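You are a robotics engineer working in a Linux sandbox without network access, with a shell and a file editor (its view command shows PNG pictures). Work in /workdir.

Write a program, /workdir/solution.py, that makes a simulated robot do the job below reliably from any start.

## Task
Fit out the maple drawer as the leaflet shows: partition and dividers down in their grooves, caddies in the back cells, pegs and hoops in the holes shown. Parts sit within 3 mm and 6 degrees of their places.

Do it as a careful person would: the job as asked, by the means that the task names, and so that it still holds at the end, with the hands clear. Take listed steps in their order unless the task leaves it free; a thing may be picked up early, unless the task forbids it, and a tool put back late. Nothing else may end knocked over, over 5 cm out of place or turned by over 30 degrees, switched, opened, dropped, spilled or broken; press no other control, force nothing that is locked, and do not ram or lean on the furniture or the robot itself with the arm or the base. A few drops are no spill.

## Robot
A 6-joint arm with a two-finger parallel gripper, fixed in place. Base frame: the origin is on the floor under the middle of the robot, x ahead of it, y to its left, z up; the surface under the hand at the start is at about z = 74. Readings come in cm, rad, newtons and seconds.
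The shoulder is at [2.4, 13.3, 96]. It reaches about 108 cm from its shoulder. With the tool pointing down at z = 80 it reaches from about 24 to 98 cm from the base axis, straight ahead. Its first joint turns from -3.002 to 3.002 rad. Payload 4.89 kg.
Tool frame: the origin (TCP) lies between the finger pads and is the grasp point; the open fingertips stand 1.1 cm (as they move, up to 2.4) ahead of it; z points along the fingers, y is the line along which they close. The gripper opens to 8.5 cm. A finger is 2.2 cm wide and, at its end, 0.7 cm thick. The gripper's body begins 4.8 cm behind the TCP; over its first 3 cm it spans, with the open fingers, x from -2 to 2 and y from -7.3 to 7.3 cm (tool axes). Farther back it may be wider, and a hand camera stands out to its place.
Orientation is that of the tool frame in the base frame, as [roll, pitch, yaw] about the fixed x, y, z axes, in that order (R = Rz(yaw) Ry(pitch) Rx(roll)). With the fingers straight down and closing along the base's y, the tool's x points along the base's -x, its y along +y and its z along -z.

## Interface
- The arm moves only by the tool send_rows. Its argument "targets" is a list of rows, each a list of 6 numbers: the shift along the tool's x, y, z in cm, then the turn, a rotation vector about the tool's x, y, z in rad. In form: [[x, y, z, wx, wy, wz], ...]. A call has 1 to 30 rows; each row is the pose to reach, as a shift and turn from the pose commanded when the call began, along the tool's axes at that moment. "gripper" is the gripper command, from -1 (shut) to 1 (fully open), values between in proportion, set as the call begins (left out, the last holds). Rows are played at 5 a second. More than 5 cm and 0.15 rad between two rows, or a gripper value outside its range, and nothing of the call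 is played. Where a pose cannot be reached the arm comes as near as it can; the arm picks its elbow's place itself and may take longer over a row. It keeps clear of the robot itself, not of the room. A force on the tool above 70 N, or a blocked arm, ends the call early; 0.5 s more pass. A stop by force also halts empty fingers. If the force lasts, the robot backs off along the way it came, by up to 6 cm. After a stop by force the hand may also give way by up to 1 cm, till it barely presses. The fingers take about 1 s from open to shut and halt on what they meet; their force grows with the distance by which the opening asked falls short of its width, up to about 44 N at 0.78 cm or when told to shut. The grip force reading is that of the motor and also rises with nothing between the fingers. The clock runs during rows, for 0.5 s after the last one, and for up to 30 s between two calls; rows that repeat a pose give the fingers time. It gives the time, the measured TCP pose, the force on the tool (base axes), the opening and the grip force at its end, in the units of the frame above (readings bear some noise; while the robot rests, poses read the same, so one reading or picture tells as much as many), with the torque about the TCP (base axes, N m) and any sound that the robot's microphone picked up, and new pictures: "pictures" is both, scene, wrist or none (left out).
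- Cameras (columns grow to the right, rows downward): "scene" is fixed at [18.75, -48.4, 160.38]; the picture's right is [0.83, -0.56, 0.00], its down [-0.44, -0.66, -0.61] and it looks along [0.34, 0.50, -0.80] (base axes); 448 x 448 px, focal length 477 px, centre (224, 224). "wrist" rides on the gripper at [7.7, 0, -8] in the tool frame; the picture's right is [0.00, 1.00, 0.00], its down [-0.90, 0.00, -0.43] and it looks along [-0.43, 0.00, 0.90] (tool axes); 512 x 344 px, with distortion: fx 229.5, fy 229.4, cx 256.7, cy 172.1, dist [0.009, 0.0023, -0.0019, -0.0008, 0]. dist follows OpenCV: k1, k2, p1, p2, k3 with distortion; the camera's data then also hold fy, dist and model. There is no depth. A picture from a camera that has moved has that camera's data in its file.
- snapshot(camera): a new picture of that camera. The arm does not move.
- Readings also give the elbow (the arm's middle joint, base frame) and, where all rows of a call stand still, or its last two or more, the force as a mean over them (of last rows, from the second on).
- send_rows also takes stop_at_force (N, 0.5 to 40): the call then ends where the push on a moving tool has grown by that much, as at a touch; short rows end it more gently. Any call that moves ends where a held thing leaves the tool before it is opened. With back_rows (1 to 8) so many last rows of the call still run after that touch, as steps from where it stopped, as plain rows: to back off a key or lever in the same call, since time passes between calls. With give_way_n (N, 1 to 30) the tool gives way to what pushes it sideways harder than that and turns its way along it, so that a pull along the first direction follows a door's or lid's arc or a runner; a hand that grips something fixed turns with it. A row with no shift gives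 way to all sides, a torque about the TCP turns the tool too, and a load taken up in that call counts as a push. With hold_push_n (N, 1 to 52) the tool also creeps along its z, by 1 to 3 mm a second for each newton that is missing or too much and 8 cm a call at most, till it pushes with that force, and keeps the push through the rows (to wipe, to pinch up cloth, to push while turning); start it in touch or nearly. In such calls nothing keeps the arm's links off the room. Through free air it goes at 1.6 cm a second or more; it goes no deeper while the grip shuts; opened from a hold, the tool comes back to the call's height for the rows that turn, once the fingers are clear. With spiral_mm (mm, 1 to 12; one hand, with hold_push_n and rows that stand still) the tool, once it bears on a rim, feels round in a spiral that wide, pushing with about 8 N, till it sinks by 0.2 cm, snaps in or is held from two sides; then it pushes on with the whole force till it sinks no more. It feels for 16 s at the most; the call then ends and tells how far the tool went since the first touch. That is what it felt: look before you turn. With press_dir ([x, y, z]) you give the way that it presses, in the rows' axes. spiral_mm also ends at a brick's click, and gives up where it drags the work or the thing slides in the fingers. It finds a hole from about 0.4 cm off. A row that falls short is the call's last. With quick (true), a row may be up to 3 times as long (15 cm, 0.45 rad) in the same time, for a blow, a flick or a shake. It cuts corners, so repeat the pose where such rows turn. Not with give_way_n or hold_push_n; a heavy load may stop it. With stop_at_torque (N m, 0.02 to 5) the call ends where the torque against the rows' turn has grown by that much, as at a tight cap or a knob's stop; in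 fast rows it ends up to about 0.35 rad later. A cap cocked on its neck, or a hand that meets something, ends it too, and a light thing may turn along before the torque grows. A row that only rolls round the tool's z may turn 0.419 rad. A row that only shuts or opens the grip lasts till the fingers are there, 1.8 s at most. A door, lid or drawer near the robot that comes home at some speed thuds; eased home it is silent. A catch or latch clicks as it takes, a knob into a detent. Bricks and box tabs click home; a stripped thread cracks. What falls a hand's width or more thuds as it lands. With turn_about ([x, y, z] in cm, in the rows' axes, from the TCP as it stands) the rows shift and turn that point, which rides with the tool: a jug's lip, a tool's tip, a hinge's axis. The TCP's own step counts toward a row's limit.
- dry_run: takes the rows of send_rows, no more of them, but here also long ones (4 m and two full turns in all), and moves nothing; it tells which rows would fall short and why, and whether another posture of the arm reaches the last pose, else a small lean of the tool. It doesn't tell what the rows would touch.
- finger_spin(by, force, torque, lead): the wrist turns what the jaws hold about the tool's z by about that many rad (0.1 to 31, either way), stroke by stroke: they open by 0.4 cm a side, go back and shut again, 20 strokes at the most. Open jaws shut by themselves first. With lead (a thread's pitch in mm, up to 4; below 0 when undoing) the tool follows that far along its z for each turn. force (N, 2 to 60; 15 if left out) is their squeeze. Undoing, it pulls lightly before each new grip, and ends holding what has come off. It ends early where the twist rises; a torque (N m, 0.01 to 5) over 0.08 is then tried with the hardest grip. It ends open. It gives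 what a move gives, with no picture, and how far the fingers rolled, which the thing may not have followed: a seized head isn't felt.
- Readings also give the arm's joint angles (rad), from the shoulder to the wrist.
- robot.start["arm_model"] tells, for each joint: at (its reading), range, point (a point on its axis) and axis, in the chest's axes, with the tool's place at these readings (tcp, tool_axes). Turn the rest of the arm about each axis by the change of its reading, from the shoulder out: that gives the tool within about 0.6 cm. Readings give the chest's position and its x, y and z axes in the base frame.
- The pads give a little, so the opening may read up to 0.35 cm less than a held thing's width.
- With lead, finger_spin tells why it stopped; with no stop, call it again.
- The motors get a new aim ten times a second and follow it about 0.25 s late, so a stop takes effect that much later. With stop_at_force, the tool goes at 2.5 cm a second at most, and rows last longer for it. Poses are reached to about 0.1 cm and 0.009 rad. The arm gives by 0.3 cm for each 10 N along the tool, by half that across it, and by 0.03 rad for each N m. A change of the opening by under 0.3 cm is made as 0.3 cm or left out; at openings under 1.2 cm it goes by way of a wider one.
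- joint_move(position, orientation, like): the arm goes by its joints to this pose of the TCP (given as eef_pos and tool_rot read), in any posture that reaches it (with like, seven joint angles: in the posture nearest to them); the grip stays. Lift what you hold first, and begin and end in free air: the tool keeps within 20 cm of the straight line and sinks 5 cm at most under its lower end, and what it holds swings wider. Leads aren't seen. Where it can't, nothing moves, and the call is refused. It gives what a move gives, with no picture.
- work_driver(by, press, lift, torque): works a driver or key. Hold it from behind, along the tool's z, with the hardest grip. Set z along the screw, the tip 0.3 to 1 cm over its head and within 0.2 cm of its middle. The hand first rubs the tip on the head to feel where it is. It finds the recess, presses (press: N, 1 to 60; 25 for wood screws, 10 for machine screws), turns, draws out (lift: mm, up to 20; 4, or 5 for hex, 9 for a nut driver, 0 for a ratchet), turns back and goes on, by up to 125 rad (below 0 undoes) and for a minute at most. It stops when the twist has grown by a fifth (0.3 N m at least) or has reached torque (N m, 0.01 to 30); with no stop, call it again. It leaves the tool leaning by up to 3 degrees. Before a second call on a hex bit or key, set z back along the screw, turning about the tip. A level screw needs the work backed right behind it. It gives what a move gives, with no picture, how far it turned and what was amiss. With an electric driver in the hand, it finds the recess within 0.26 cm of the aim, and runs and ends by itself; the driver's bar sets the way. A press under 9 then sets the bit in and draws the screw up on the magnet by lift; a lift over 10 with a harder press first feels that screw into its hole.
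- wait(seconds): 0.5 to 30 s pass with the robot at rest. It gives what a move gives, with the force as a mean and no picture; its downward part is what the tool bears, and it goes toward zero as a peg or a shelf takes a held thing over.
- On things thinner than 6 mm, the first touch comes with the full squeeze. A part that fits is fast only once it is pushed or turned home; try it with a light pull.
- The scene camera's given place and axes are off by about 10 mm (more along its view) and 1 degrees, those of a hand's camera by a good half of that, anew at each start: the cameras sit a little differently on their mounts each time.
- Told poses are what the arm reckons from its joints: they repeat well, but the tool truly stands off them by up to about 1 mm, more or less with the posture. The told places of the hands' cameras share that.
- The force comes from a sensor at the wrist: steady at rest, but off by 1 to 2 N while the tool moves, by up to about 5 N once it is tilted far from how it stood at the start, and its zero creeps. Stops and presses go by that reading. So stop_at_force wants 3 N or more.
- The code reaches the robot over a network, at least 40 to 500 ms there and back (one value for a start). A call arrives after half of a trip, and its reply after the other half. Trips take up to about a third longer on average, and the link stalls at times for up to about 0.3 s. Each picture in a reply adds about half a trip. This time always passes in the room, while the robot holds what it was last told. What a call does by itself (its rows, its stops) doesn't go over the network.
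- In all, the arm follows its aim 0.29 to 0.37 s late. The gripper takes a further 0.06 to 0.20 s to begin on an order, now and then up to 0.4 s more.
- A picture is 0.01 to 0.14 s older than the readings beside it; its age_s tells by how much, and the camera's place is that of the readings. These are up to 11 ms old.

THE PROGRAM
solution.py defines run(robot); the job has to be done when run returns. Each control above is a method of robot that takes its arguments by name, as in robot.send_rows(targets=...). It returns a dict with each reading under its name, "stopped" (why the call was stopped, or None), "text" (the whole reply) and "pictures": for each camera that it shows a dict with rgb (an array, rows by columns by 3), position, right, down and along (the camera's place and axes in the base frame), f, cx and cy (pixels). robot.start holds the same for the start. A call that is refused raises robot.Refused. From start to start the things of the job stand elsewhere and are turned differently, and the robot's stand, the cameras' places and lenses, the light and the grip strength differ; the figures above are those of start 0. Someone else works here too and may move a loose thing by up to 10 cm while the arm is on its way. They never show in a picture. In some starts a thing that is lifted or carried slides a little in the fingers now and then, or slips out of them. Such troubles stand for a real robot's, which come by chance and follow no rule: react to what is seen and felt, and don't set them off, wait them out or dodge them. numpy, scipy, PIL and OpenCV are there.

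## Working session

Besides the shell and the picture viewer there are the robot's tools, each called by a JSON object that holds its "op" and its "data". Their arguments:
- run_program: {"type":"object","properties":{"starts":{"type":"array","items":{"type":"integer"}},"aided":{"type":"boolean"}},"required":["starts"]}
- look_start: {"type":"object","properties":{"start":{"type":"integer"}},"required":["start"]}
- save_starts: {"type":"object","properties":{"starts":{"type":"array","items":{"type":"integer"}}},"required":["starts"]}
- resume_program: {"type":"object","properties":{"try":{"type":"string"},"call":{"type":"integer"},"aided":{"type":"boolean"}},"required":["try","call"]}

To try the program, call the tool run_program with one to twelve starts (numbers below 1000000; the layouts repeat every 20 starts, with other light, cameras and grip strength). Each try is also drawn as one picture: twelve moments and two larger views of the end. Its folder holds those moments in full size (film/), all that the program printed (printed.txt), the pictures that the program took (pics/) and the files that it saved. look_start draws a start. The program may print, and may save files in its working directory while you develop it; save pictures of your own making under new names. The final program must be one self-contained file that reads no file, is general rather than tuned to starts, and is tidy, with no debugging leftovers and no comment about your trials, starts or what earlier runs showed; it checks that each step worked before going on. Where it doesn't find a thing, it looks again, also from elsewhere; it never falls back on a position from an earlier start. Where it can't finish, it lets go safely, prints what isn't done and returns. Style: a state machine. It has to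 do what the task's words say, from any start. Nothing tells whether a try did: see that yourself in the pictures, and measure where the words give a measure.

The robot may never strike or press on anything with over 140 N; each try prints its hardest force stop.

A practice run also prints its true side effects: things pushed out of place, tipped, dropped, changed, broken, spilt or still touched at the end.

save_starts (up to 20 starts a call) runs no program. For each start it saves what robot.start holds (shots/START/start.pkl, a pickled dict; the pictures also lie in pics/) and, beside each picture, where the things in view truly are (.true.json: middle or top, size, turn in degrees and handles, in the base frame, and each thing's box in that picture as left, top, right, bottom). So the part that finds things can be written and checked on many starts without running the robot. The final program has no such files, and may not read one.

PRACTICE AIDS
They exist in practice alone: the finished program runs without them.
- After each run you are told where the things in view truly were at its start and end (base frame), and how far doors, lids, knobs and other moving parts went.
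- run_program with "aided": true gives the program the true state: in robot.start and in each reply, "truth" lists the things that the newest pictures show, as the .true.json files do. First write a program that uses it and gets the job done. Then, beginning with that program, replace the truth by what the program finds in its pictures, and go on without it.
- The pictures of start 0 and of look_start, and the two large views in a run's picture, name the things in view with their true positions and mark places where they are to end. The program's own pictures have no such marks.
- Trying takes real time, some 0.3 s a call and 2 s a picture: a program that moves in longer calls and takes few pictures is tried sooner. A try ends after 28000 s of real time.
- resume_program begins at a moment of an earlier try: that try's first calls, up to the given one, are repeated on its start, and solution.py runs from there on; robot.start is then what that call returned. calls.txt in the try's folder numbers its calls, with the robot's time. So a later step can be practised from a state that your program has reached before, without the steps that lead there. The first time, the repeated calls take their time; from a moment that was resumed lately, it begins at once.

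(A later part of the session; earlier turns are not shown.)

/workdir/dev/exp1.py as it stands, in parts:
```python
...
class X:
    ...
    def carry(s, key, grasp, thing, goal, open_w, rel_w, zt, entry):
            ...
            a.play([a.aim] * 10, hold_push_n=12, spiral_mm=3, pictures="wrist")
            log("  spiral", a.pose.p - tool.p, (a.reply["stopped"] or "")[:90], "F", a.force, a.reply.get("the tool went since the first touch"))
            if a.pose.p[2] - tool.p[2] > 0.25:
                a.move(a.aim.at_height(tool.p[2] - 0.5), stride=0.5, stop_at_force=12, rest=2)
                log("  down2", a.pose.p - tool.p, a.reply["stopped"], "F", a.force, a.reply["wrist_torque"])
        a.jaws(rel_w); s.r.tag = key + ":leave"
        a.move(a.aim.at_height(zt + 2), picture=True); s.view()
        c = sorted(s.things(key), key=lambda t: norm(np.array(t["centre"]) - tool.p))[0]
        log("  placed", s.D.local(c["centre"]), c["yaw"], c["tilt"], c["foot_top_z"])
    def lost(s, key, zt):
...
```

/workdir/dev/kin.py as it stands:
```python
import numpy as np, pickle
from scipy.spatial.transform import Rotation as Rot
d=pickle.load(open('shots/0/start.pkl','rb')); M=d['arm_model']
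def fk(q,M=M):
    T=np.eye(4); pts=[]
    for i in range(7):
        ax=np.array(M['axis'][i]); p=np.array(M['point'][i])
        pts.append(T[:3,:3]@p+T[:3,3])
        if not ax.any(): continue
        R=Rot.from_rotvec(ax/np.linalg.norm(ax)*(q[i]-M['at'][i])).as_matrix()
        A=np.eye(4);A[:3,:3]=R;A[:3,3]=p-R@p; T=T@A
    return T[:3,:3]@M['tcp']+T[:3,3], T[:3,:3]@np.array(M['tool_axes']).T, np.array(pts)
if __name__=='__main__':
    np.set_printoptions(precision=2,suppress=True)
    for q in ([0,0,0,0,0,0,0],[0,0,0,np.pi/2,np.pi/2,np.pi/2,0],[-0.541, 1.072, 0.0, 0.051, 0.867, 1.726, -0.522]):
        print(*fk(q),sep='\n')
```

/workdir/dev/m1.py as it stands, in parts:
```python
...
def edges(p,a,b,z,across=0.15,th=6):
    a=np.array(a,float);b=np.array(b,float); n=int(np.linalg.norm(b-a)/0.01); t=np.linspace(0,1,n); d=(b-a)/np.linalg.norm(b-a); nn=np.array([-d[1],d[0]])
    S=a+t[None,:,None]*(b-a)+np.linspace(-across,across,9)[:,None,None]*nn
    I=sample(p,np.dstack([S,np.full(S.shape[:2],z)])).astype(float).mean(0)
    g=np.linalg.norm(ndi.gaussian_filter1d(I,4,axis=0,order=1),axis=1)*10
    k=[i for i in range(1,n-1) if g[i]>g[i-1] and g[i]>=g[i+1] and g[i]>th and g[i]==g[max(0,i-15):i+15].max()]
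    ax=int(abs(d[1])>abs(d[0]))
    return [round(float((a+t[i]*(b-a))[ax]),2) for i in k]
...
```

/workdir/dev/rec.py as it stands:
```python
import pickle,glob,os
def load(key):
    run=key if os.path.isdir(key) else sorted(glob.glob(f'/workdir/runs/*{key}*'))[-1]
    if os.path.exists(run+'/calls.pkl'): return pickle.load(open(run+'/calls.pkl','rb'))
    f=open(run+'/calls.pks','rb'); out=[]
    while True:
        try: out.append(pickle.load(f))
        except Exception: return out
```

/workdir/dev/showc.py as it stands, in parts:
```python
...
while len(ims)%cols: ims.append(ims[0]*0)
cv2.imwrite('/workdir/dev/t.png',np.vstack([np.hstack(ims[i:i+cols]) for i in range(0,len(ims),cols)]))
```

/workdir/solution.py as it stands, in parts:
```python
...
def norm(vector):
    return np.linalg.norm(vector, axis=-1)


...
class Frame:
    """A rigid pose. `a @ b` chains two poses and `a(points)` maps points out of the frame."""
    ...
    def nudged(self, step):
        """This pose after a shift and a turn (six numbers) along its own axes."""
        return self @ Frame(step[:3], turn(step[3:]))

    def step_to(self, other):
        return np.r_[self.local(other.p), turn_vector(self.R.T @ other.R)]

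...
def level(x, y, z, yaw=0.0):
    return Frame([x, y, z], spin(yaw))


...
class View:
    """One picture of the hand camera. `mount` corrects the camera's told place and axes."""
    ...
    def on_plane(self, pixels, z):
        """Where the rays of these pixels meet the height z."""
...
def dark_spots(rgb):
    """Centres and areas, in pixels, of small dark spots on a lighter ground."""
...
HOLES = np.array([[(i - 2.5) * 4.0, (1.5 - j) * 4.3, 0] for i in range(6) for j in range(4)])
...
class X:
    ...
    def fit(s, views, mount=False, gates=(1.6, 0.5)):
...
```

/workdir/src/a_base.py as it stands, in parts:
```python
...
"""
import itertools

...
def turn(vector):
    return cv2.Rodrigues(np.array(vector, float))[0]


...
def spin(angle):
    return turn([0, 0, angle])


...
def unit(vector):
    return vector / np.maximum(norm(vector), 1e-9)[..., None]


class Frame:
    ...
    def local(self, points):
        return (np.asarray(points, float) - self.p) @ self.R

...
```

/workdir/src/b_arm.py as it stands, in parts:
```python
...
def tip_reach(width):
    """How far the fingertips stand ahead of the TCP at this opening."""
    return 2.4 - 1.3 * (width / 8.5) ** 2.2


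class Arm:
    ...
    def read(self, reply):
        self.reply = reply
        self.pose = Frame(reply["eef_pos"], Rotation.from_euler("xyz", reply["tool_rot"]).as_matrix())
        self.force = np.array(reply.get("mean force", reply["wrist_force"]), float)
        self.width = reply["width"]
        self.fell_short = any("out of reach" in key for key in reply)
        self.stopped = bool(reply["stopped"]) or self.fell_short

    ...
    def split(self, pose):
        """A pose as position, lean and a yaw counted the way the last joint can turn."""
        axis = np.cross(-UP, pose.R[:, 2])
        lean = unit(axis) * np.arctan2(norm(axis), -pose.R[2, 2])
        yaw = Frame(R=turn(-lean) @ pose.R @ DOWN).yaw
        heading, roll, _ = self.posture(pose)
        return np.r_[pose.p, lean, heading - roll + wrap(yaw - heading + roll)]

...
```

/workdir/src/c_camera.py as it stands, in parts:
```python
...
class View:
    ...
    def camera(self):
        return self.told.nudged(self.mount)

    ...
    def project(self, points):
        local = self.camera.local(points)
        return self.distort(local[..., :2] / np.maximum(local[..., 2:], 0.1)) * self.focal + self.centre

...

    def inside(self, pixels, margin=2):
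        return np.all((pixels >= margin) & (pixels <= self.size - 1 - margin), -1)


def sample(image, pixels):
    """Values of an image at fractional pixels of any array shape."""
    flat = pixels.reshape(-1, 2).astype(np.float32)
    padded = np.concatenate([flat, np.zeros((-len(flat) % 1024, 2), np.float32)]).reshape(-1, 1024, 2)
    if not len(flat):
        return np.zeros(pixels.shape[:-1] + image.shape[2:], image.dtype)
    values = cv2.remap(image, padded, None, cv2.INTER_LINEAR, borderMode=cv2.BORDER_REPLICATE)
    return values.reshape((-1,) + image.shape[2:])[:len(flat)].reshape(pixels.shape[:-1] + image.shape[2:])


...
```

```bash
cd /workdir; cat > dev/a2.py <<'E'
import sys; sys.path[:0]=['/workdir','/workdir/dev']
from rec import load
from solution import *
from kin import fk
def P(r): return Frame(r["eef_pos"], Rotation.from_euler("xyz", r["tool_rot"]).as_matrix())
J=[0,1,3,4,5,6]
def ik(F,q0,M):
    def f(x):
        q=np.zeros(7); q[J]=x; p,R,_=fk(q,M); return Frame(p+[0,0,96],R).step_to(F)*[1,1,1,30,30,30]
    return least_squares(f,np.array(q0)[J]).x
for key in ('008_start30','008_start37'):
    C=load(key); M=C[0][2]['arm_model']; aim=P(C[0][2]); last=ik(aim,C[0][2]['joint angles'],M)
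    for i in range(1,26):
        n,kw,r,tag=C[i]
        if r['stopped']: break
        aim=aim.nudged(np.array(kw['targets'][-1])); qc=ik(aim,r['joint angles'],M); qm=ik(P(r),r['joint angles'],M)
        print(i,tag[-6:],len(kw['targets']),'err',aim.step_to(P(r))*[1,1,1,1e3,1e3,1e3],'qerr',np.round((qm-qc)*1e3,1),'dq',np.round((qc-last)*1e3)); last=qc
E
python dev/a2.py | sed 's/  */ /g'
```

```text
1 survey 9 err [0.05 0.07 0.02 3.42 0. 0.57] qerr [ 2.5 -0.9 1.3 0.6 2.7 2.9] dq [-294. 406. -920. -816. 17. -292.]
2 calib 18 err [ 0. 0.04 -0.07 1.59 2. 0.41] qerr [ 0.7 -2.3 1.3 0.7 1.9 1.1] dq [ -199. -168. 1150. 1282. -17. -1602.]
3 calib 8 err [ 0.02 0.01 -0.06 1.4 -3. 0.36] qerr [-0.6 -2.3 1.2 1.7 -2.3 -1.5] dq [ 361. 164. -174. -158. 479. 398.]
4 calib 20 err [-0.01 -0. -0. -1.91 -3. -1.56] qerr [-1.5 -0.9 1.9 3.2 -3. -2.9] dq [-419. -349. 410. 400. -540. 951.]
5 calib 19 err [ 0.01 -0.01 0. 1.51 -1. -4.98] qerr [ 0.8 -0.1 -0.4 -0.7 1.6 -4.4] dq [-198. 316. -360. -495. -246. 1156.]
6 calib 19 err [-0.01 0.02 -0.05 -3.12 0. -1.52] qerr [-0.8 0.1 -1.6 -2.1 -2.8 -2.2] dq [ 300. 103. -286. -217. 369. -1050.]
7 eaflet 9 err [0.02 0.05 0.01 0.88 3. 1.52] qerr [ 1.1 1.1 -2.4 -4.2 1.4 2.6] dq [ 157. -22. -151. 420. -77. 151.]
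8 rack 12 err [ 0.07 0.04 0.02 0.29 -4. -3.48] qerr [ 1.5 -3.1 5.5 6.1 1.6 -1.6] dq [ 497. 250. -354. -630. -91. 482.]
9 n:look 8 err [ 0.04 0.02 -0.06 -1.59 2. -1.59] qerr [-0.3 -0.9 -0.7 -2.9 -2.2 -1.9] dq [ -48. -229. 624. 621. 107. -36.]
10 n:pick 2 err [ 0.04 0.02 -0.02 0.6 3. -1.59] qerr [ 0.3 0.2 -1.9 -4.7 -0.6 -1.3] dq [ 0. 82. 60. 143. 0. 0.]
11 n:pick 4 err [ 0.03 0.02 -0.04 -1.59 2. -1.59] qerr [-0.4 -0.7 -0.5 -2.5 -2.2 -2. ] dq [ 0. 12. 6. 18. -0. 0.]
12 n:pick 6 err [ 0.03 0.03 0.02 -1.59 2. -1.59] qerr [-0.2 0.3 -0.3 -1.2 -2.2 -1.8] dq [-0. 50. 21. 71. 0. -0.]
13 n:pick 3 err [ 0.04 0.03 0.01 -1.59 2. -1.59] qerr [-0.2 0. -0.1 -1.3 -2.2 -1.8] dq [-0. -0. 0. 0. -0. -0.]
14 n:lift 6 err [ 0.08 0.01 0.01 -1.59 2. -1.59] qerr [-0.2 -0.9 1.3 -0.8 -2.2 -1.8] dq [ 0. -139. -82. -220. 0. 0.]
15 :carry 9 err [-0.04 0.01 0. 1.02 2.01 -6.67] qerr [ 0.7 1.6 -2.7 -3. 1.1 -6. ] dq [-468. -173. 296. 120. -1. -455.]
16 insert 4 err [-0.04 0.01 0.01 2.18 2. 1.33] qerr [ 1.2 1.9 -2.7 -2.7 2.3 2.6] dq [-0. 18. 12. 29. -0. -0.]
17 insert 4 err [-0.06 0.02 -0.04 4.36 4. 2.67] qerr [ 2.6 2.5 -6. -7.3 4.6 5.3] dq [-1. -2. 3. 3. -2. -3.]
18 insert 4 err [-0.02 -0. -0.01 -2.64 2.02 -2. ] qerr [-1.2 0.7 -1.9 -3.4 -2.5 -3.2] dq [-1. -1. 3. 5. -2. -3.]
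1 survey 15 err [ 0.05 -0.01 -0.02 4.06 -1. -1.52] qerr [ 1.4 -1.2 0.8 0.8 3.6 -0.2] dq [ 1180. 622. -1112. -790. 14. 1185.]
2 calib 18 err [ 0.01 -0.01 -0.04 -3.59 -0. 2.41] qerr [-0.1 1.1 -3.6 -6.1 0.4 2.4] dq [ -221. -248. 1245. 1297. -17. -1624.]
3 calib 8 err [-0.02 -0.05 -0.07 1.4 -5. 0.36] qerr [-1.1 -1.5 -0.3 2.1 -4.1 -2.4] dq [ 388. 173. -169. -147. 479. 424.]
4 calib 20 err [-0.05 0. 0. 0.28 -1. -1.56] qerr [ 0.4 0.8 -0.4 1.5 0. -1.1] dq [-455. -369. 396. 366. -546. 914.]
5 calib 19 err [ 0. 0. -0.1 -2.27 -3.99 -3.15] qerr [ 0.1 -2.9 1.2 2.9 1.3 -1.7] dq [-201. 336. -351. -474. -231. 1152.]
6 calib 19 err [ 0.04 -0.05 0.01 -1.77 -3. 0.56] qerr [-1.9 -2.6 3.6 3.6 -1.8 -1.4] dq [ 321. 97. -268. -193. 364. -1029.]
7 eaflet 9 err [-0.04 0.01 -0.04 2.06 -2. 1.52] qerr [ 1. -0.3 -0. 1.8 2.2 2.5] dq [ 168. -23. -155. 415. -83. 160.]
8 rack 12 err [ 0.04 -0.02 -0.02 0.7 0. 3.48] qerr [ 0.2 -0.8 0.5 -0.6 0.6 3.6] dq [ 532. 225. -294. -592. -97. 517.]
9 n:look 8 err [-0.01 -0.02 -0.02 1.59 0. 3.59] qerr [ 0.2 0.1 -0.9 -1.5 1.4 3.8] dq [ -45. -209. 577. 592. 113. -32.]
10 n:pick 2 err [-0.02 -0.01 -0.07 1.59 0. 3.59] qerr [ 0.3 -0.6 -1.6 -2.9 1.4 3.9] dq [ 0. 90. 62. 152. 0. 0.]
11 n:pick 4 err [-0.02 -0.03 -0.03 1.59 0. 0.41] qerr [-0. -0.2 -0.9 -1.8 1.4 0.4] dq [-0. 13. 6. 19. 0. 0.]
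12 n:pick 6 err [-0.03 -0.03 -0.01 1.59 0. 0.41] qerr [-0.1 0.2 -1. -1.4 1.4 0.3] dq [ 0. 55. 21. 76. 0. -0.]
13 n:pick 3 err [-0.03 -0.02 -0.02 0.59 0. 0.41] qerr [-0.3 -0. -0.7 -1. 0.5 0.1] dq [-0. 0. -0. 0. -0. -0.]
14 n:lift 6 err [-0.01 -0.03 -0.05 1.59 0. 0.41] qerr [ 0.1 -0.5 -1. -2.2 1.4 0.5] dq [ 0. -151. -84. -235. 0. 0.]
15 :carry 9 err [-0.04 -0.06 0.02 -2.19 0. -2.67] qerr [-2.4 0.5 -0.1 0.3 -2.2 -5. ] dq [-514. -162. 268. 107. 1. -488.]
16 insert 4 err [-0.02 -0.04 -0.06 -2.19 -0. 4.33] qerr [-2. -1.2 -0.6 -1.9 -2.2 2.3] dq [ 0. 19. 12. 31. -0. -0.]
17 insert 4 err [-0. -0.04 -0.04 0.82 -4. 3.68] qerr [-0.5 -2.1 2.6 4.6 0.6 3.2] dq [ 2. 1. 1. 2. 2. -2.]
18 insert 4 err [-0. -0.02 -0.07 -0.17 2.99 -3. ] qerr [-0.4 -0.3 -3.1 -6.4 0. -3.4] dq [-1. 1. -3. -6. -3. -1.]
```

```bash
cd /workdir; cat > dev/a3.py <<'E'
import sys; sys.path[:0]=['/workdir','/workdir/dev']
from rec import load
import os; os.chdir('/tmp')
from solution import *
import solution
solution.log=lambda *a:None
for st in (28,29,30,31,32,33,34,35,36,37,38,39):
    C=load(f'008_start{st}'); s=X.__new__(X); s.mount=np.zeros(6)
    b=[t for t in C[1][2]['truth'] if 'drawer' in t['name']][0]
    def mk(i):
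        v=View(C[i][2],s.mount); v.spots=dark_spots(v.rgb); return v
    idx=[i for i in range(45) if C[i][2].get('pictures') and C[i][3] in('partition:carry','partition:insert','partition:leave')]
    out=[]
    for use in ([2,3,4,5,6],[1,2,3,4,5,6],[2,3,4,5,6]+idx[:1],[0,1,2,3,4,5,6]+idx[:1]):
        s.mount[:]=0; s.D=level(*b["centre"][:2], 76.2, np.radians(b["yaw"] + 90)) @ level(1.9, -10.05, 0)
        V=[mk(i) for i in use]; V=[v for v in V if len(v.spots)]
        s.fit(V,True,(1.6,0.5,0.4)); out.append(f'{np.degrees(s.D.yaw):6.2f}')
    e=[]
    D=s.D
    for v in V:
        G=D(HOLES); X_=v.on_plane(v.spots[:,:2],D.p[2]); d=norm(G[:,None]-X_[None]); m=d.min(1)<0.4
        if m.sum()>3: e.append((X_[d.argmin(1)[m]]-G[m]).mean(0)[:2])
    print(st,b['yaw']+90,out,s.mount*[1,1,1,57,57,57],round(D.p[2],2),'rms',np.std(e,0).round(3))
E
python dev/a3.py 2>&1 | grep -v Warn
```

```text
28 180.0 ['-179.61', '-179.40', '-179.71', '-179.60'] [-0.51  0.09 -1.02 -0.11  0.69  0.11] 76.2 rms [0.01 0.02]
29 0.0 [' -0.19', ' -0.21', ' -0.47', ' -0.51'] [ 0.27 -0.17  0.84 -0.41 -0.2  -0.05] 76.19 rms [0.01 0.02]
30 0.0 [' -0.82', ' -0.03', ' -0.02', '  0.08'] [ 0.49  0.65 -0.07  0.1   0.25 -0.18] 76.28 rms [0.01 0.02]
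31 0.0 [' -0.54', ' -0.34', ' -0.42', ' -0.38'] [ 0.39  0.73  0.07 -0.03  0.21  0.07] 76.23 rms [0.01 0.01]
32 1.0 ['  1.86', '  1.57', '  1.23', '  1.29'] [ 0.62  0.12  0.32 -0.03  0.47 -0.11] 76.21 rms [0.02 0.01]
33 -2.0 [' -1.41', ' -1.97', ' -2.26', ' -2.27'] [ 0.54  0.36 -0.14  0.17  0.23 -0.4 ] 76.16 rms [0.01 0.02]
34 3.0 ['  1.92', '  2.75', '  2.47', '  2.58'] [ 0.42  0.17 -0.99  0.03  0.54 -0.12] 76.23 rms [0.01 0.02]
35 4.0 ['  3.51', '  3.96', '  3.83', '  3.83'] [-0.38  0.18  0.19 -0.13  0.39 -0.15] 76.27 rms [0.01 0.01]
36 -2.0 [' -1.97', ' -2.23', ' -2.05', ' -2.16'] [-0.4  -0.69  1.39  0.29  0.03 -0.08] 76.23 rms [0.01 0.01]
37 -1.0 [' -1.42', ' -0.95', ' -1.09', ' -1.05'] [-0.12 -0.3   0.62 -0.13  0.03  0.1 ] 76.19 rms [0.02 0.02]
38 0.0 ['  0.24', '  0.08', '  0.04', '  0.08'] [ 0.02  0.05 -0.04  0.25 -0.05 -0.62] 76.21 rms [0.01 0.  ]
39 0.0 ['  0.29', '  0.27', ' -0.01', ' -0.02'] [-0.57  0.24 -0.09 -0.34  0.48  0.09] 76.28 rms [0.01 0.02]
```

```bash
cd /workdir; cat > src/b2_shapes.py <<'E'

# ------------------------------------------------------------------------------ shapes

def across(axis):
    """Two unit vectors at right angles to an axis and to each other."""
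    first = unit(np.cross(axis, np.eye(3)[np.argmin(np.abs(axis))]))
    return first, np.cross(axis, first)


def spaced(start, end, gap, inset=0.0):
    """Points along a line, at most `gap` apart, that keep `inset` away from its ends."""
    start, end = np.array(start, float), np.array(end, float)
    length = norm(end - start)
    inset = min(inset, 0.3 * length)
    count = int(np.ceil((length - 2 * inset) / gap)) + 1
    return start + np.linspace(inset, length - inset, max(count, 2))[:, None] * unit(end - start)


class Solid:
    """A union of convex pieces, each the common part of six slabs (normal, offset, half width)."""

    def __init__(self, slabs=np.zeros((0, 6, 5))):
        self.slabs = np.asarray(slabs, np.float32)

    def __add__(self, other):
        return Solid(np.concatenate([self.slabs, other.slabs]))

    def placed(self, pose):
        normals = self.slabs[..., :3] @ pose.R.T
        return Solid(np.dstack([normals, self.slabs[..., 3] + normals @ pose.p, self.slabs[..., 4]]))

    def heights(self, points):
        flat = np.reshape(points, (-1, 3)).astype(np.float32)
        normals = self.slabs[..., :3].transpose(1, 0, 2)
        return normals @ flat.T - self.slabs[..., 3].T[..., None]

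    def gaps(self, points):
        """A lower bound of each piece's distance to each point; negative inside."""
        return (np.abs(self.heights(points)) - self.slabs[..., 4].T[..., None]).max(0)

    def distance(self, points):
        return self.gaps(points).min(0, initial=99.0)

    def near(self, point, radius):
        return Solid(self.slabs[self.gaps(point)[:, 0] < radius])

    def hides(self, points, eye):
        """Whether the solid stands between each point and the eye."""
        start = self.heights(points)
        slope = self.heights(eye) - start
        slope[np.abs(slope) < 1e-6] = 1e-6
        half = (self.slabs[..., 4].T[..., None] - 0.03) / np.abs(slope)
        middle = -start / slope
        enter, leave = (middle - half).max(0), (middle + half).min(0)
        return ((enter < leave) & (leave > 0) & (enter < 0.97)).any(0)


class Shape:
    """Boxes (low corner, high corner[, pose]) and rods (end, end, radius) that make one body."""

    def __init__(self, boxes=(), rods=(), gap=0.45):
        slabs, edges, skin, self.rods, self.gap = [], [], [], [], gap
        for low, high, *pose in boxes:
            pose = pose[0] if pose else Frame()
            middle, half = pose(np.add(low, high) / 2), np.abs(np.subtract(high, low)) / 2
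            slabs.append([[*n, n @ middle, h] for n, h in zip(pose.R.T, half)] * 2)
            for axis, signs in itertools.product(range(3), itertools.product((-1, 1), repeat=2)):
                along, first, second = np.roll(pose.R.T, -axis, 0)
                length, *sides = np.roll(half, -axis)
                first, second = first * signs[0], second * signs[1]
                corner = middle + first * sides[0] + second * sides[1]
                ends = corner - along * length, corner + along * length
                edges += [[point, along, first, second] for point in spaced(*ends, gap, 0.15)]
                skin += list(spaced(*ends, 1.2))
        for start, end, radius in rods:
            start, end = np.array(start, float), np.array(end, float)
            axis, middle = unit(end - start), (start + end) / 2
            first, second = across(axis)
            spokes = [first * np.cos(a) + second * np.sin(a) for a in np.arange(20) * np.pi / 10]
            slabs.append([[*axis, axis @ middle, norm(end - start) / 2]]
                         + [[*n, n @ middle, 0.97 * radius] for n in spokes[:10:2]])
            for centre, out in ((start, -axis), (end, axis)):
                edges += [[centre + radius * n, np.cross(axis, n), n, out] for n in spokes if radius > 0.5]
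            skin += [p + radius * n for p in spaced(start, end, max(1.0, radius))
                     for n in spokes[::2 if radius > 0.5 else 5]]
            self.rods.append((spaced(start, end, gap, 0.2), axis, radius))
        self.solid = Solid(slabs)
        point, along, first, second = np.array(edges).transpose(1, 0, 2)
        sharp = ((self.solid.distance(point + 0.06 * (first - second)) > 0)
                 & (self.solid.distance(point + 0.06 * (second - first)) > 0))
        self.edges = point[sharp], along[sharp]
        self.skin = np.array(skin)
        self.middle = (self.skin.min(0) + self.skin.max(0)) / 2

    def outline(self, eye):
        """Points on the edges and contours seen from the eye, and their directions."""
        points, directions = [self.edges[0]], [self.edges[1]]
        for line, axis, radius in self.rods:
            ray = np.cross(axis, np.cross(eye - line[0], axis))
            lean = min(radius / max(norm(ray), 1e-6), 1.0)
            for side in (-1, 1):
                points.append(line + radius * (side * np.sqrt(1 - lean ** 2) * np.cross(axis, unit(ray))
                                               + lean * unit(ray)))
                directions.append(np.tile(axis, (len(line), 1)))
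        points, directions = np.concatenate(points), np.concatenate(directions)
        seen = ~self.solid.hides(points, eye)
        return points[seen], directions[seen]


def slotted(length, slot, ys, zs):
    """The three boxes of a strip with two slots at +-slot."""
    cuts = [-length / 2, -slot - 0.45, -slot + 0.45, slot - 0.45, slot + 0.45, length / 2]
    return [((a, ys[0], zs[0]), (b, ys[1], zs[1])) for a, b in zip(cuts[::2], cuts[1::2])]


def strut(start, end, half_x, half_width):
    """A box between two points (y, z) of the tool's closing plane."""
    (y0, z0), (y1, z1) = start, end
    pose = Frame([0, y0, z0], turn([np.arctan2(z1 - z0, y1 - y0), 0, 0]))
    return (-half_x, -0.3, -half_width), (half_x, np.hypot(y1 - y0, z1 - z0) + 0.3, half_width), pose


@functools.lru_cache(None)
def hand_shape(width):
    """The gripper, the camera and the wrist in the tool frame."""
    tip, half = tip_reach(width), width / 2
    boxes = [((7.0, -1.8, -12.0), (10.4, 1.8, -8.0)), ((3.0, -0.9, -13.5), (8.0, 0.9, -10.0)),
             ((-5.9, -2.0, -12.0), (-3.0, 2.0, -7.4)), ((-2.0, -3.7, -8.0), (2.0, 3.7, -4.8))]
    for side in (-1, 1):
        joint, knuckle = (side * (half + 2.5), tip - 5.1), (side * (5.5 + 0.085 * width), -6.3 - 0.28 * width)
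        boxes += [((-1.1, side * half, tip - 3.8), (1.1, side * (half + 0.72), tip)),
                  strut((side * (half + 0.7), tip - 2.4), joint, 1.1, 0.55), strut(joint, knuckle, 1.4, 0.65),
                  strut((side * (half + 0.8), tip - 4.4), (side * 1.3, -7.7), 2.0, 0.7)]
    return Shape(boxes, [((0, 0, -7.3), (0, 0, -19), 4.0), ((0, 0, -19), (0, 0, -29), 5.0)], gap=9.0)


# Each part's frame has its origin in the middle of the place where it is gripped, z up.
PARTITION = Shape([((-13, -0.6, -6), (13, 0, 0))] + slotted(26, 4.4, (0, 0.6), (-6, 0)))
LONG_DIVIDER = Shape([((-13, -0.4, -5.6), (13, 0.4, -2.8))] + slotted(26, 4.4, (-0.4, 0.4), (-2.8, 0)))
CROSS_DIVIDER = Shape([((-9.8, -0.4, -2.8), (9.8, 0.4, 0))] + slotted(19.6, 3.2, (-0.4, 0.4), (-5.6, -2.8)))
CADDY = Shape([((-2.65, s * 3.65, -7.4), (2.65, s * 3.4, -3.4)) for s in (-1, 1)]
              + [((s * 2.65, -3.65, -7.4), (s * 2.4, 3.65, -3.4)) for s in (-1, 1)]
              + [((-2.65, -3.65, -7.4), (2.65, 3.65, -7.1)), ((-2.4, -0.15, -7.2), (2.4, 0.15, -2.1)),
                 ((-2.0, -0.6, -2.1), (2.0, 0.6, 0))], gap=0.35)
HOOP = Shape(rods=[((-2.27, 0, 0), (2.27, 0, 0), 0.75)] + [
    ((s * a[0], 0, a[1]), (s * b[0], 0, b[1]), radius) for s in (-1, 1) for a, b, radius in (
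        ((2.27, 0), (5.2, 0), 0.3), ((5.2, 0), (6.08, -0.37), 0.3), ((6.08, -0.37), (6.45, -1.25), 0.3),
        ((6.45, -1.25), (6.45, -7.0), 0.3), ((6.45, -7.0), (6.45, -7.25), 0.75),
        ((6.45, -7.25), (6.45, -8.15), 0.3))], gap=0.35)
PEG = Shape(rods=[((0, 0, -0.15), (0, 0, -6.6), 1.0), ((0, 0, -6.6), (0, 0, -7.5), 0.3)], gap=0.3)

E
sed -i 's/^import itertools/import functools\nimport itertools/' src/a_base.py
cat > src/d_fit.py <<'E'

def edge_profile(view, pixels, normals, reach):
    """How strongly the picture changes across each point's edge, at half-pixel steps along its normal."""
    steps = np.arange(-reach, reach + 0.1, 0.5)
    values = sample(view.slopes, pixels[:, None] + steps[:, None] * normals[:, None])
    nx, ny = normals[:, :1, None], normals[:, 1:, None]
    crossing = norm(values[..., :3] * nx + values[..., 3:6] * ny)
    running = norm(values[..., :3] * ny - values[..., 3:6] * nx)
    return steps, crossing, np.maximum(crossing - 1.5 * running - view.grain, 0) / values[..., 6]


def seen_outline(view, shape, pose, screen):
    """The outline points that the view shows, in the shape's frame, with their pixels and normals."""
    eye = view.camera.p
    points, directions = shape.outline(pose.local(eye))
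    world = pose(points)
    pixels = view.project(world)
    along = view.project(pose(points + 0.05 * directions)) - pixels
    keep = view.shows(pixels) & (view.camera.local(world)[:, 2] > 3)
    keep &= norm(along) > 0.012 * view.focal[0] / norm(world - eye)
    keep[keep] = ~screen.hides(world[keep], eye)
    return points[keep], pixels[keep], unit(along[keep])[:, ::-1] * [1, -1]


def edge_support(views, shape, pose, screen=Solid()):
    """The share of a shape's outline that lies on edges of the pictures."""
    found = []
    for view in views:
        _, pixels, normals = seen_outline(view, shape, pose, screen)
        steps, crossing, strength = edge_profile(view, pixels, normals, 2.0)
        peak = crossing.argmax(1)
        found += list(np.minimum(strength[np.arange(len(peak)), peak] / 0.04, 1) * (np.abs(steps[peak]) < 1.2))
    return np.sum(found) / max(len(found), 25)


def fit_edges(views, shape, pose, spread, reaches=(6, 3, 2), screen=Solid(), expected=None):
    """Move a shape till its outline lies on the pictures' edges.

    `spread` is how far it is likely to be from the expected pose, along and about its own axes.
    """
    expected, spread = expected or pose, np.maximum(spread, 1e-4)
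    for reach in reaches:
        slopes, offsets, weights = [np.zeros((0, 6))], [[]], [[]]
        for view in views:
            points, pixels, normals = seen_outline(view, shape, pose, screen)
            steps, crossing, strength = edge_profile(view, pixels, normals, reach + 0.5)
            before, here, after = crossing[:, :-2], crossing[:, 1:-1], crossing[:, 2:]
            merit = np.sqrt(strength[:, 1:-1]) * ((here > before) & (here >= after))
            merit *= np.exp(-0.7 * (steps[1:-1] / reach) ** 2)
            best = np.arange(len(points)), merit.argmax(1)
            fraction = (before - after)[best] / np.minimum((before - 2 * here + after)[best], -1e-6)
            offsets.append(steps[1:-1][best[1]] + 0.25 * np.clip(fraction, -1, 1))
            weights.append(np.minimum(merit[best] ** 2 / 0.06, 1))
            slopes.append(np.stack([((view.project(pose.nudged(step)(points)) - pixels) * normals).sum(1) / 1e-3
                                    for step in 1e-3 * np.eye(6)], 1))
        slopes, offsets, weights = map(np.concatenate, (slopes, offsets, weights))
        step, pull = np.zeros(6), pose.step_to(expected)
        for scale in np.geomspace(reach, max(0.5, reach / 4), 6):
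            trust = weights / (1 + ((offsets - slopes @ step) / scale) ** 2) ** 2
            step = np.linalg.solve((slopes.T * trust) @ slopes + np.diag(spread ** -2),
                                   (slopes.T * trust) @ offsets + pull / spread ** 2)
        pose = pose.nudged(step)
    return pose

E
python - <<'E'
s=open('/workdir/src/c_camera.py').read()
s=s.replace('''    def inside(self, pixels, margin=2):
        return np.all((pixels >= margin) & (pixels <= self.size - 1 - margin), -1)
''','''    @functools.cached_property
    def free(self):
        """Which pixels are not taken up by the fingers."""
        mask = np.ones(self.rgb.shape[:2], np.uint8)
        for corners in hand_shape(round(self.width, 1)).corners[4:]:
            hull = cv2.convexHull(np.round(self.project(self.tool(corners))).astype(np.int32))
            cv2.fillConvexPoly(mask, hull, 0)
        mask[[0, -1]] = mask[:, [0, -1]] = 0
        return cv2.erode(mask, np.ones((5, 5), np.uint8))

    def shows(self, pixels):
        return sample(self.free, pixels) > 0

    @functools.cached_property
    def slopes(self):
        """Per pixel: the colours' slopes to the right and downward, and the brightness around it."""
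        smooth = cv2.GaussianBlur(self.rgb.astype(np.float32), (0, 0), 0.7)
        brightness = cv2.GaussianBlur(smooth.mean(2), (0, 0), 2.0) + 25
        return np.dstack([cv2.Sobel(smooth, -1, 1, 0) / 8, cv2.Sobel(smooth, -1, 0, 1) / 8, brightness])

    @functools.cached_property
    def grain(self):
        return float(np.percentile(norm(self.slopes[::3, ::3, :3]), 35))
''')
s=s.replace('''    values = cv2.remap(image, padded, None, cv2.INTER_LINEAR, borderMode=cv2.BORDER_REPLICATE)
''','''    values = cv2.remap(image, padded, None, cv2.INTER_LINEAR, borderMode=cv2.BORDER_REPLICATE)
''')
open('/workdir/src/c_camera.py','w').write(s)
s=open('/workdir/src/b2_shapes.py').read()
s=s.replace("slabs, edges, skin, self.rods, self.gap = [], [], [], [], gap","slabs, edges, skin, self.rods, self.corners = [], [], [], [], []")
s=s.replace('''            for axis, signs in itertools''','''            self.corners.append(pose(list(itertools.product(*zip(low, high)))))
            for axis, signs in itertools''')
open('/workdir/src/b2_shapes.py','w').write(s)
E
cat > dev/lib.py <<'E'
import sys,glob,os,warnings; sys.path[:0]=['/workdir/dev']
from rec import load
for _f in ('a_base','b_arm','b2_shapes','c_camera','d_fit','e_find'):
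    if os.path.exists(f'/workdir/src/{_f}.py'): exec(compile(open(f'/workdir/src/{_f}.py').read(),_f+'.py','exec'))
np.set_printoptions(precision=2,suppress=True,linewidth=200)
H24=np.array([[(i-2.5)*4.0,(1.5-j)*4.3,0] for i in range(6) for j in range(4)])
def calib(C):
    mount=np.zeros(6); b=[t for t in C[1][2]['truth'] if 'drawer' in t['name']][0]
    D=level(*b["centre"][:2],76.2,np.radians(b["yaw"]+90))@level(1.9,-10.05,0)
    idx=[i for i in range(45) if C[i][2].get('pictures') and C[i][3]=='partition:carry']
    V=[View(C[i][2],mount) for i in [1,2,3,4,5,6]+idx[:1]]; S=[dark_spots(v.rgb) for v in V]
    for gate in (1.6,.5,.4):
        G=D(H24); obs=[]
        for v,sp in zip(V,S):
            d=norm(G[:,None]-v.on_plane(sp[:,:2],D.p[2])[None]); m=np.where(d.min(1)<gate)[0]; obs.append((m,sp[d.argmin(1)[m],:2]))
        def res(x):
            mount[:]=x[4:]; G=level(*x[:4])(H24); return np.concatenate([(v.project(G[m])-h).ravel() for v,(m,h) in zip(V,obs)])
        x=least_squares(res,np.r_[D.p,D.yaw,mount],loss='soft_l1',f_scale=.3).x; res(x); D=level(*x[:4])
    return mount,D
def overlay(v,items,sc=2,box=None,screen=None,mask=False,text='',gain=1):
    im=np.clip(v.rgb[:,:,::-1]*float(gain),0,255).astype(np.uint8)
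    im=cv2.resize(im,None,fx=sc,fy=sc,interpolation=cv2.INTER_CUBIC)
    if mask:
        cs,_=cv2.findContours(cv2.resize(v.free,None,fx=sc,fy=sc,interpolation=0),cv2.RETR_LIST,cv2.CHAIN_APPROX_NONE); cv2.drawContours(im,cs,-1,(255,0,255),1)
    for k,(sh,p) in enumerate(items):
        _,px,_=seen_outline(v,sh,p,screen or Solid())
        for q in px: cv2.circle(im,tuple(np.round(((q+.5)*sc-.5)*8).astype(int).tolist()),8,[(0,255,0),(0,255,255),(255,255,0)][k%3],-1,cv2.LINE_AA,3)
    if box is not None:
        x,y,w,h=[int(b*sc) for b in box]; im=cv2.copyMakeBorder(im,h,h,w,w,0)[y+h:y+2*h,x+w:x+2*w].copy()
    cv2.putText(im,text,(3,14),0,.45,(0,255,255),1)
    return im
def sheet(ims,cols,name='/workdir/dev/t.png'):
    ims=list(ims)
    while len(ims)%cols: ims.append(ims[0]*0)
    cv2.imwrite(name,np.vstack([np.hstack(ims[i:i+cols]) for i in range(0,len(ims),cols)]))
def tpose(t):
    n=t['name']; y=np.radians(t['yaw']); c=t['centre']
    if 'peg' in n and t['tilt']>45: return Frame(c,spin(y+np.pi/2)@turn([0,np.pi/2,0]))@Frame([0,0,3.75])
    return level(c[0],c[1],t['foot_top_z'][1]-0.72*('hoop' in n),y)
def tshape(t):
    n=t['name']
    for k,s in (('partition',PARTITION),('long',LONG_DIVIDER),('cross',CROSS_DIVIDER),('caddy',CADDY),('hoop',HOOP),('peg',PEG)):
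        if k in n: return s
E
cat > dev/v1.py <<'E'
from lib import *
C=load('007'); m,D=calib(C); ims=[]
for i in (17,37,66,106,162,218):
    v=View(C[i][2],m); key=C[i][3].split(':')[0]
    t=min([t for t in C[i][2]['truth'] if key in t['name']],key=lambda t:norm(t['centre']-v.tool.p)); sh=tshape(t); p=tpose(t)
    q=fit_edges([v],sh,p,[.3,.3,.3,.02,.05,.02],(4,3,2))
    print(key,p.step_to(q),edge_support([v],sh,p),edge_support([v],sh,q))
    ims.append(overlay(v,[(sh,q)],2,(130,0,256,344),mask=True,gain=1.8 if key in('caddy','peg','partition') else 1))
sheet(ims,3)
E
python dev/v1.py
```

```text
partition [ 0.09  0.04 -0.28  0.   -0.02  0.  ] 0.4647887323943662 0.7018913708108336
long [-0.08  0.02 -0.12  0.    0.01  0.01] 0.43015886386312596 0.7531652016565437
cross [-0.02 -0.   -0.1   0.    0.    0.  ] 0.8675101167167977 0.8351716783034607
caddy [ 0.07 -0.01 -0.2   0.01 -0.01  0.  ] 0.4762359814181429 0.6871255772018965
hoop [ 0.28  0.04 -0.44 -0.    0.04 -0.  ] 0.6612167135487599 0.8955631698908405
peg [-0.09  0.07 -0.02  0.   -0.01  0.  ] 0.482896045566912 0.5763318197460112
```

View /workdir/dev/t.png

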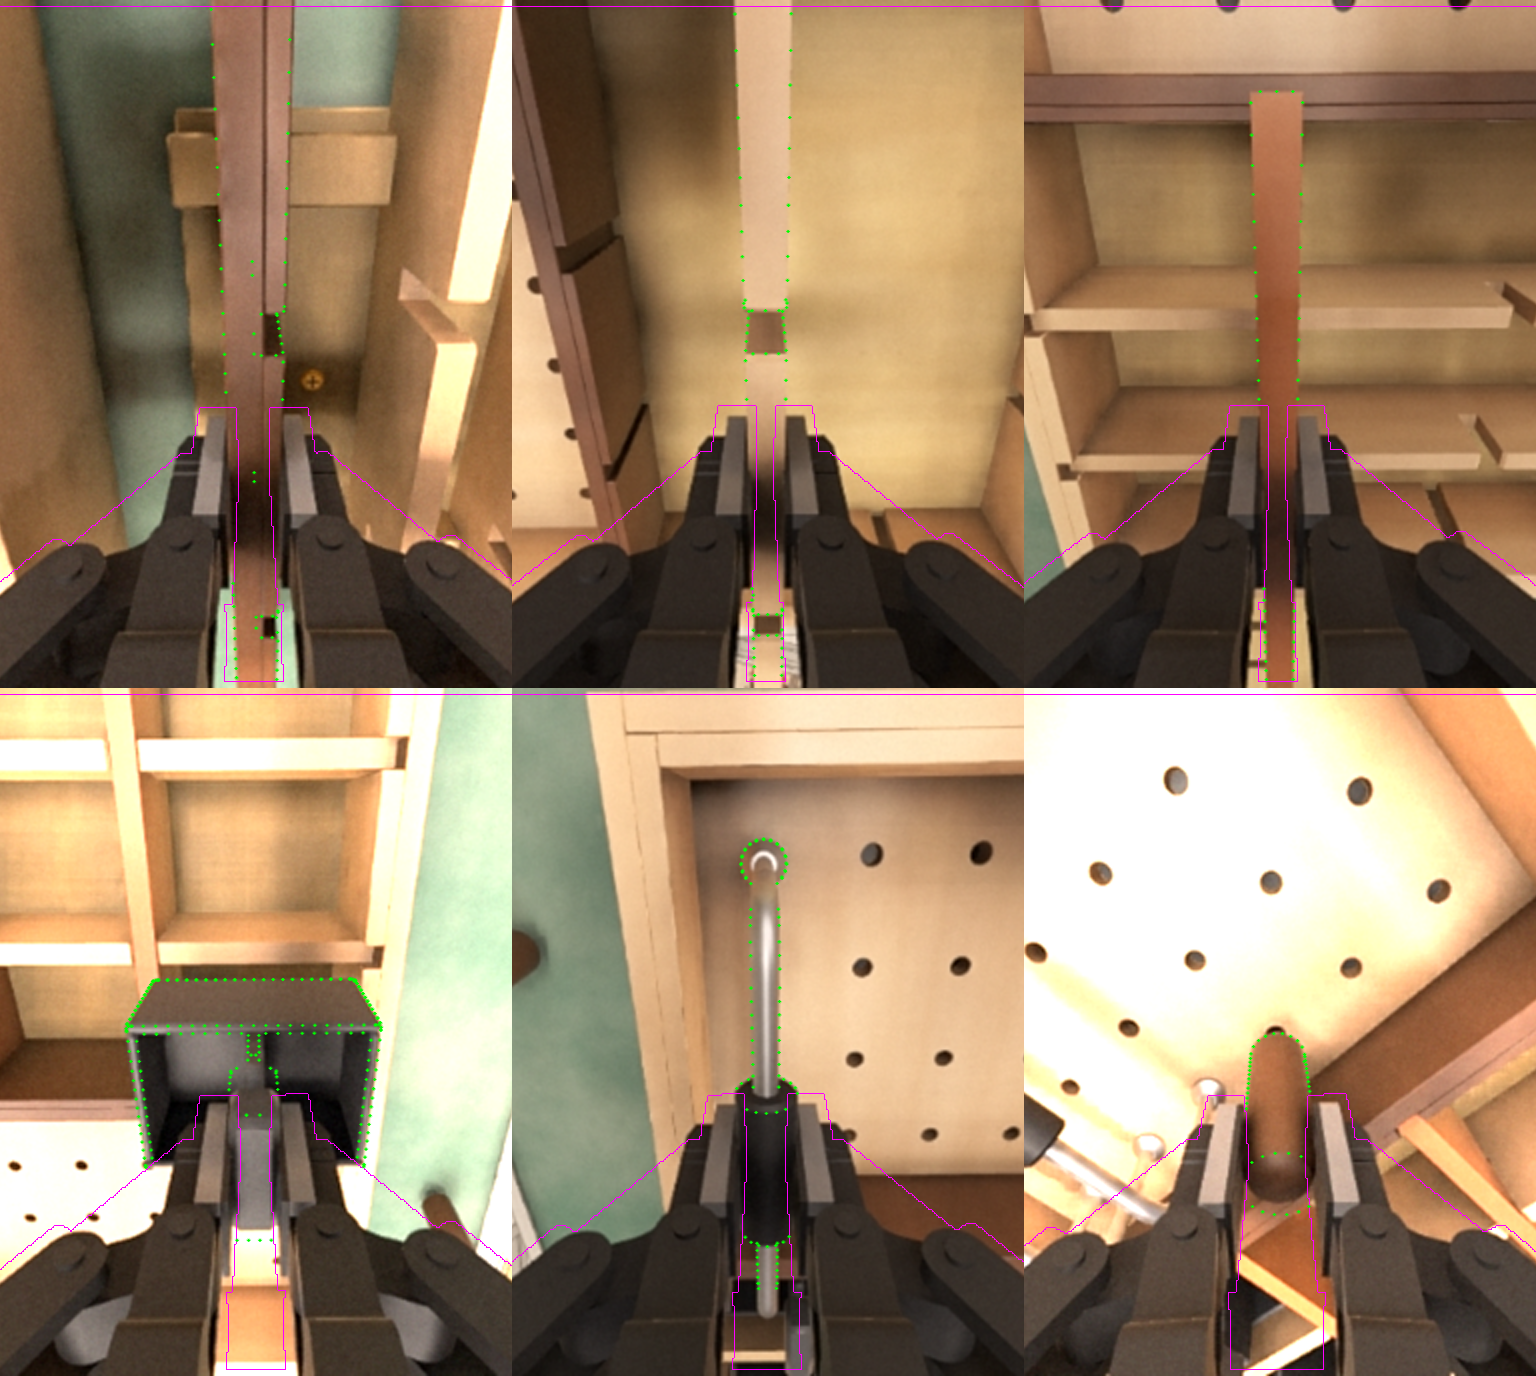

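```bash
cd /workdir; cat > dev/data.py <<'E'
from lib import *
import pickle
RUNS=['007']+[f'008_start{s}' for s in range(28,40)]
def cached(key):
    f=f'/workdir/dev/cal_{key}.pkl'; C=load(key)
    if not os.path.exists(f):
        m,D=calib(C); pickle.dump((m,D.p,D.R),open(f,'wb'))
    m,p,R=pickle.load(open(f,'rb')); return C,m,Frame(p,R)
E
cat > dev/v2.py <<'E'
from data import *
ims=[]
for key,want in (('caddy',4),('peg',4),('hoop',4)):
    c=[]
    for run in RUNS[:6]:
        C,m,D=cached(run)
        for i,(n,kw,r,tag) in enumerate(C):
            if not r.get('pictures') or not r.get('truth') or i==0: continue
            v=View(r,m)
            for t in r['truth']:
                if key in t['name'] and t['tilt']<1 and abs(D.local(t['centre'])[1]-10)>24:
                    d=t['centre']-v.camera.p; px=v.project(np.array(t['centre']))
                    if 70<px[0]<440 and 60<px[1]<170 and norm(d)>11: c.append((norm(d)/(norm(d[:2])/norm(d))**1.2,run,i,t,v))
    c.sort(key=lambda x:x[0])
    for _,run,i,t,v in c[:12:3]:
        px=v.project(np.array(t['centre'])); s=130 if key!='hoop' else 195
        ims.append(overlay(v,[(tshape(t),tpose(t))],390/s,(px[0]-s/2,px[1]-s/2,s,s),gain=1.8 if key!='hoop' else 1.1,text=f'{run} {i}'))
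sheet(ims,4)
E
python dev/v2.py
```

```text
(no output)
```

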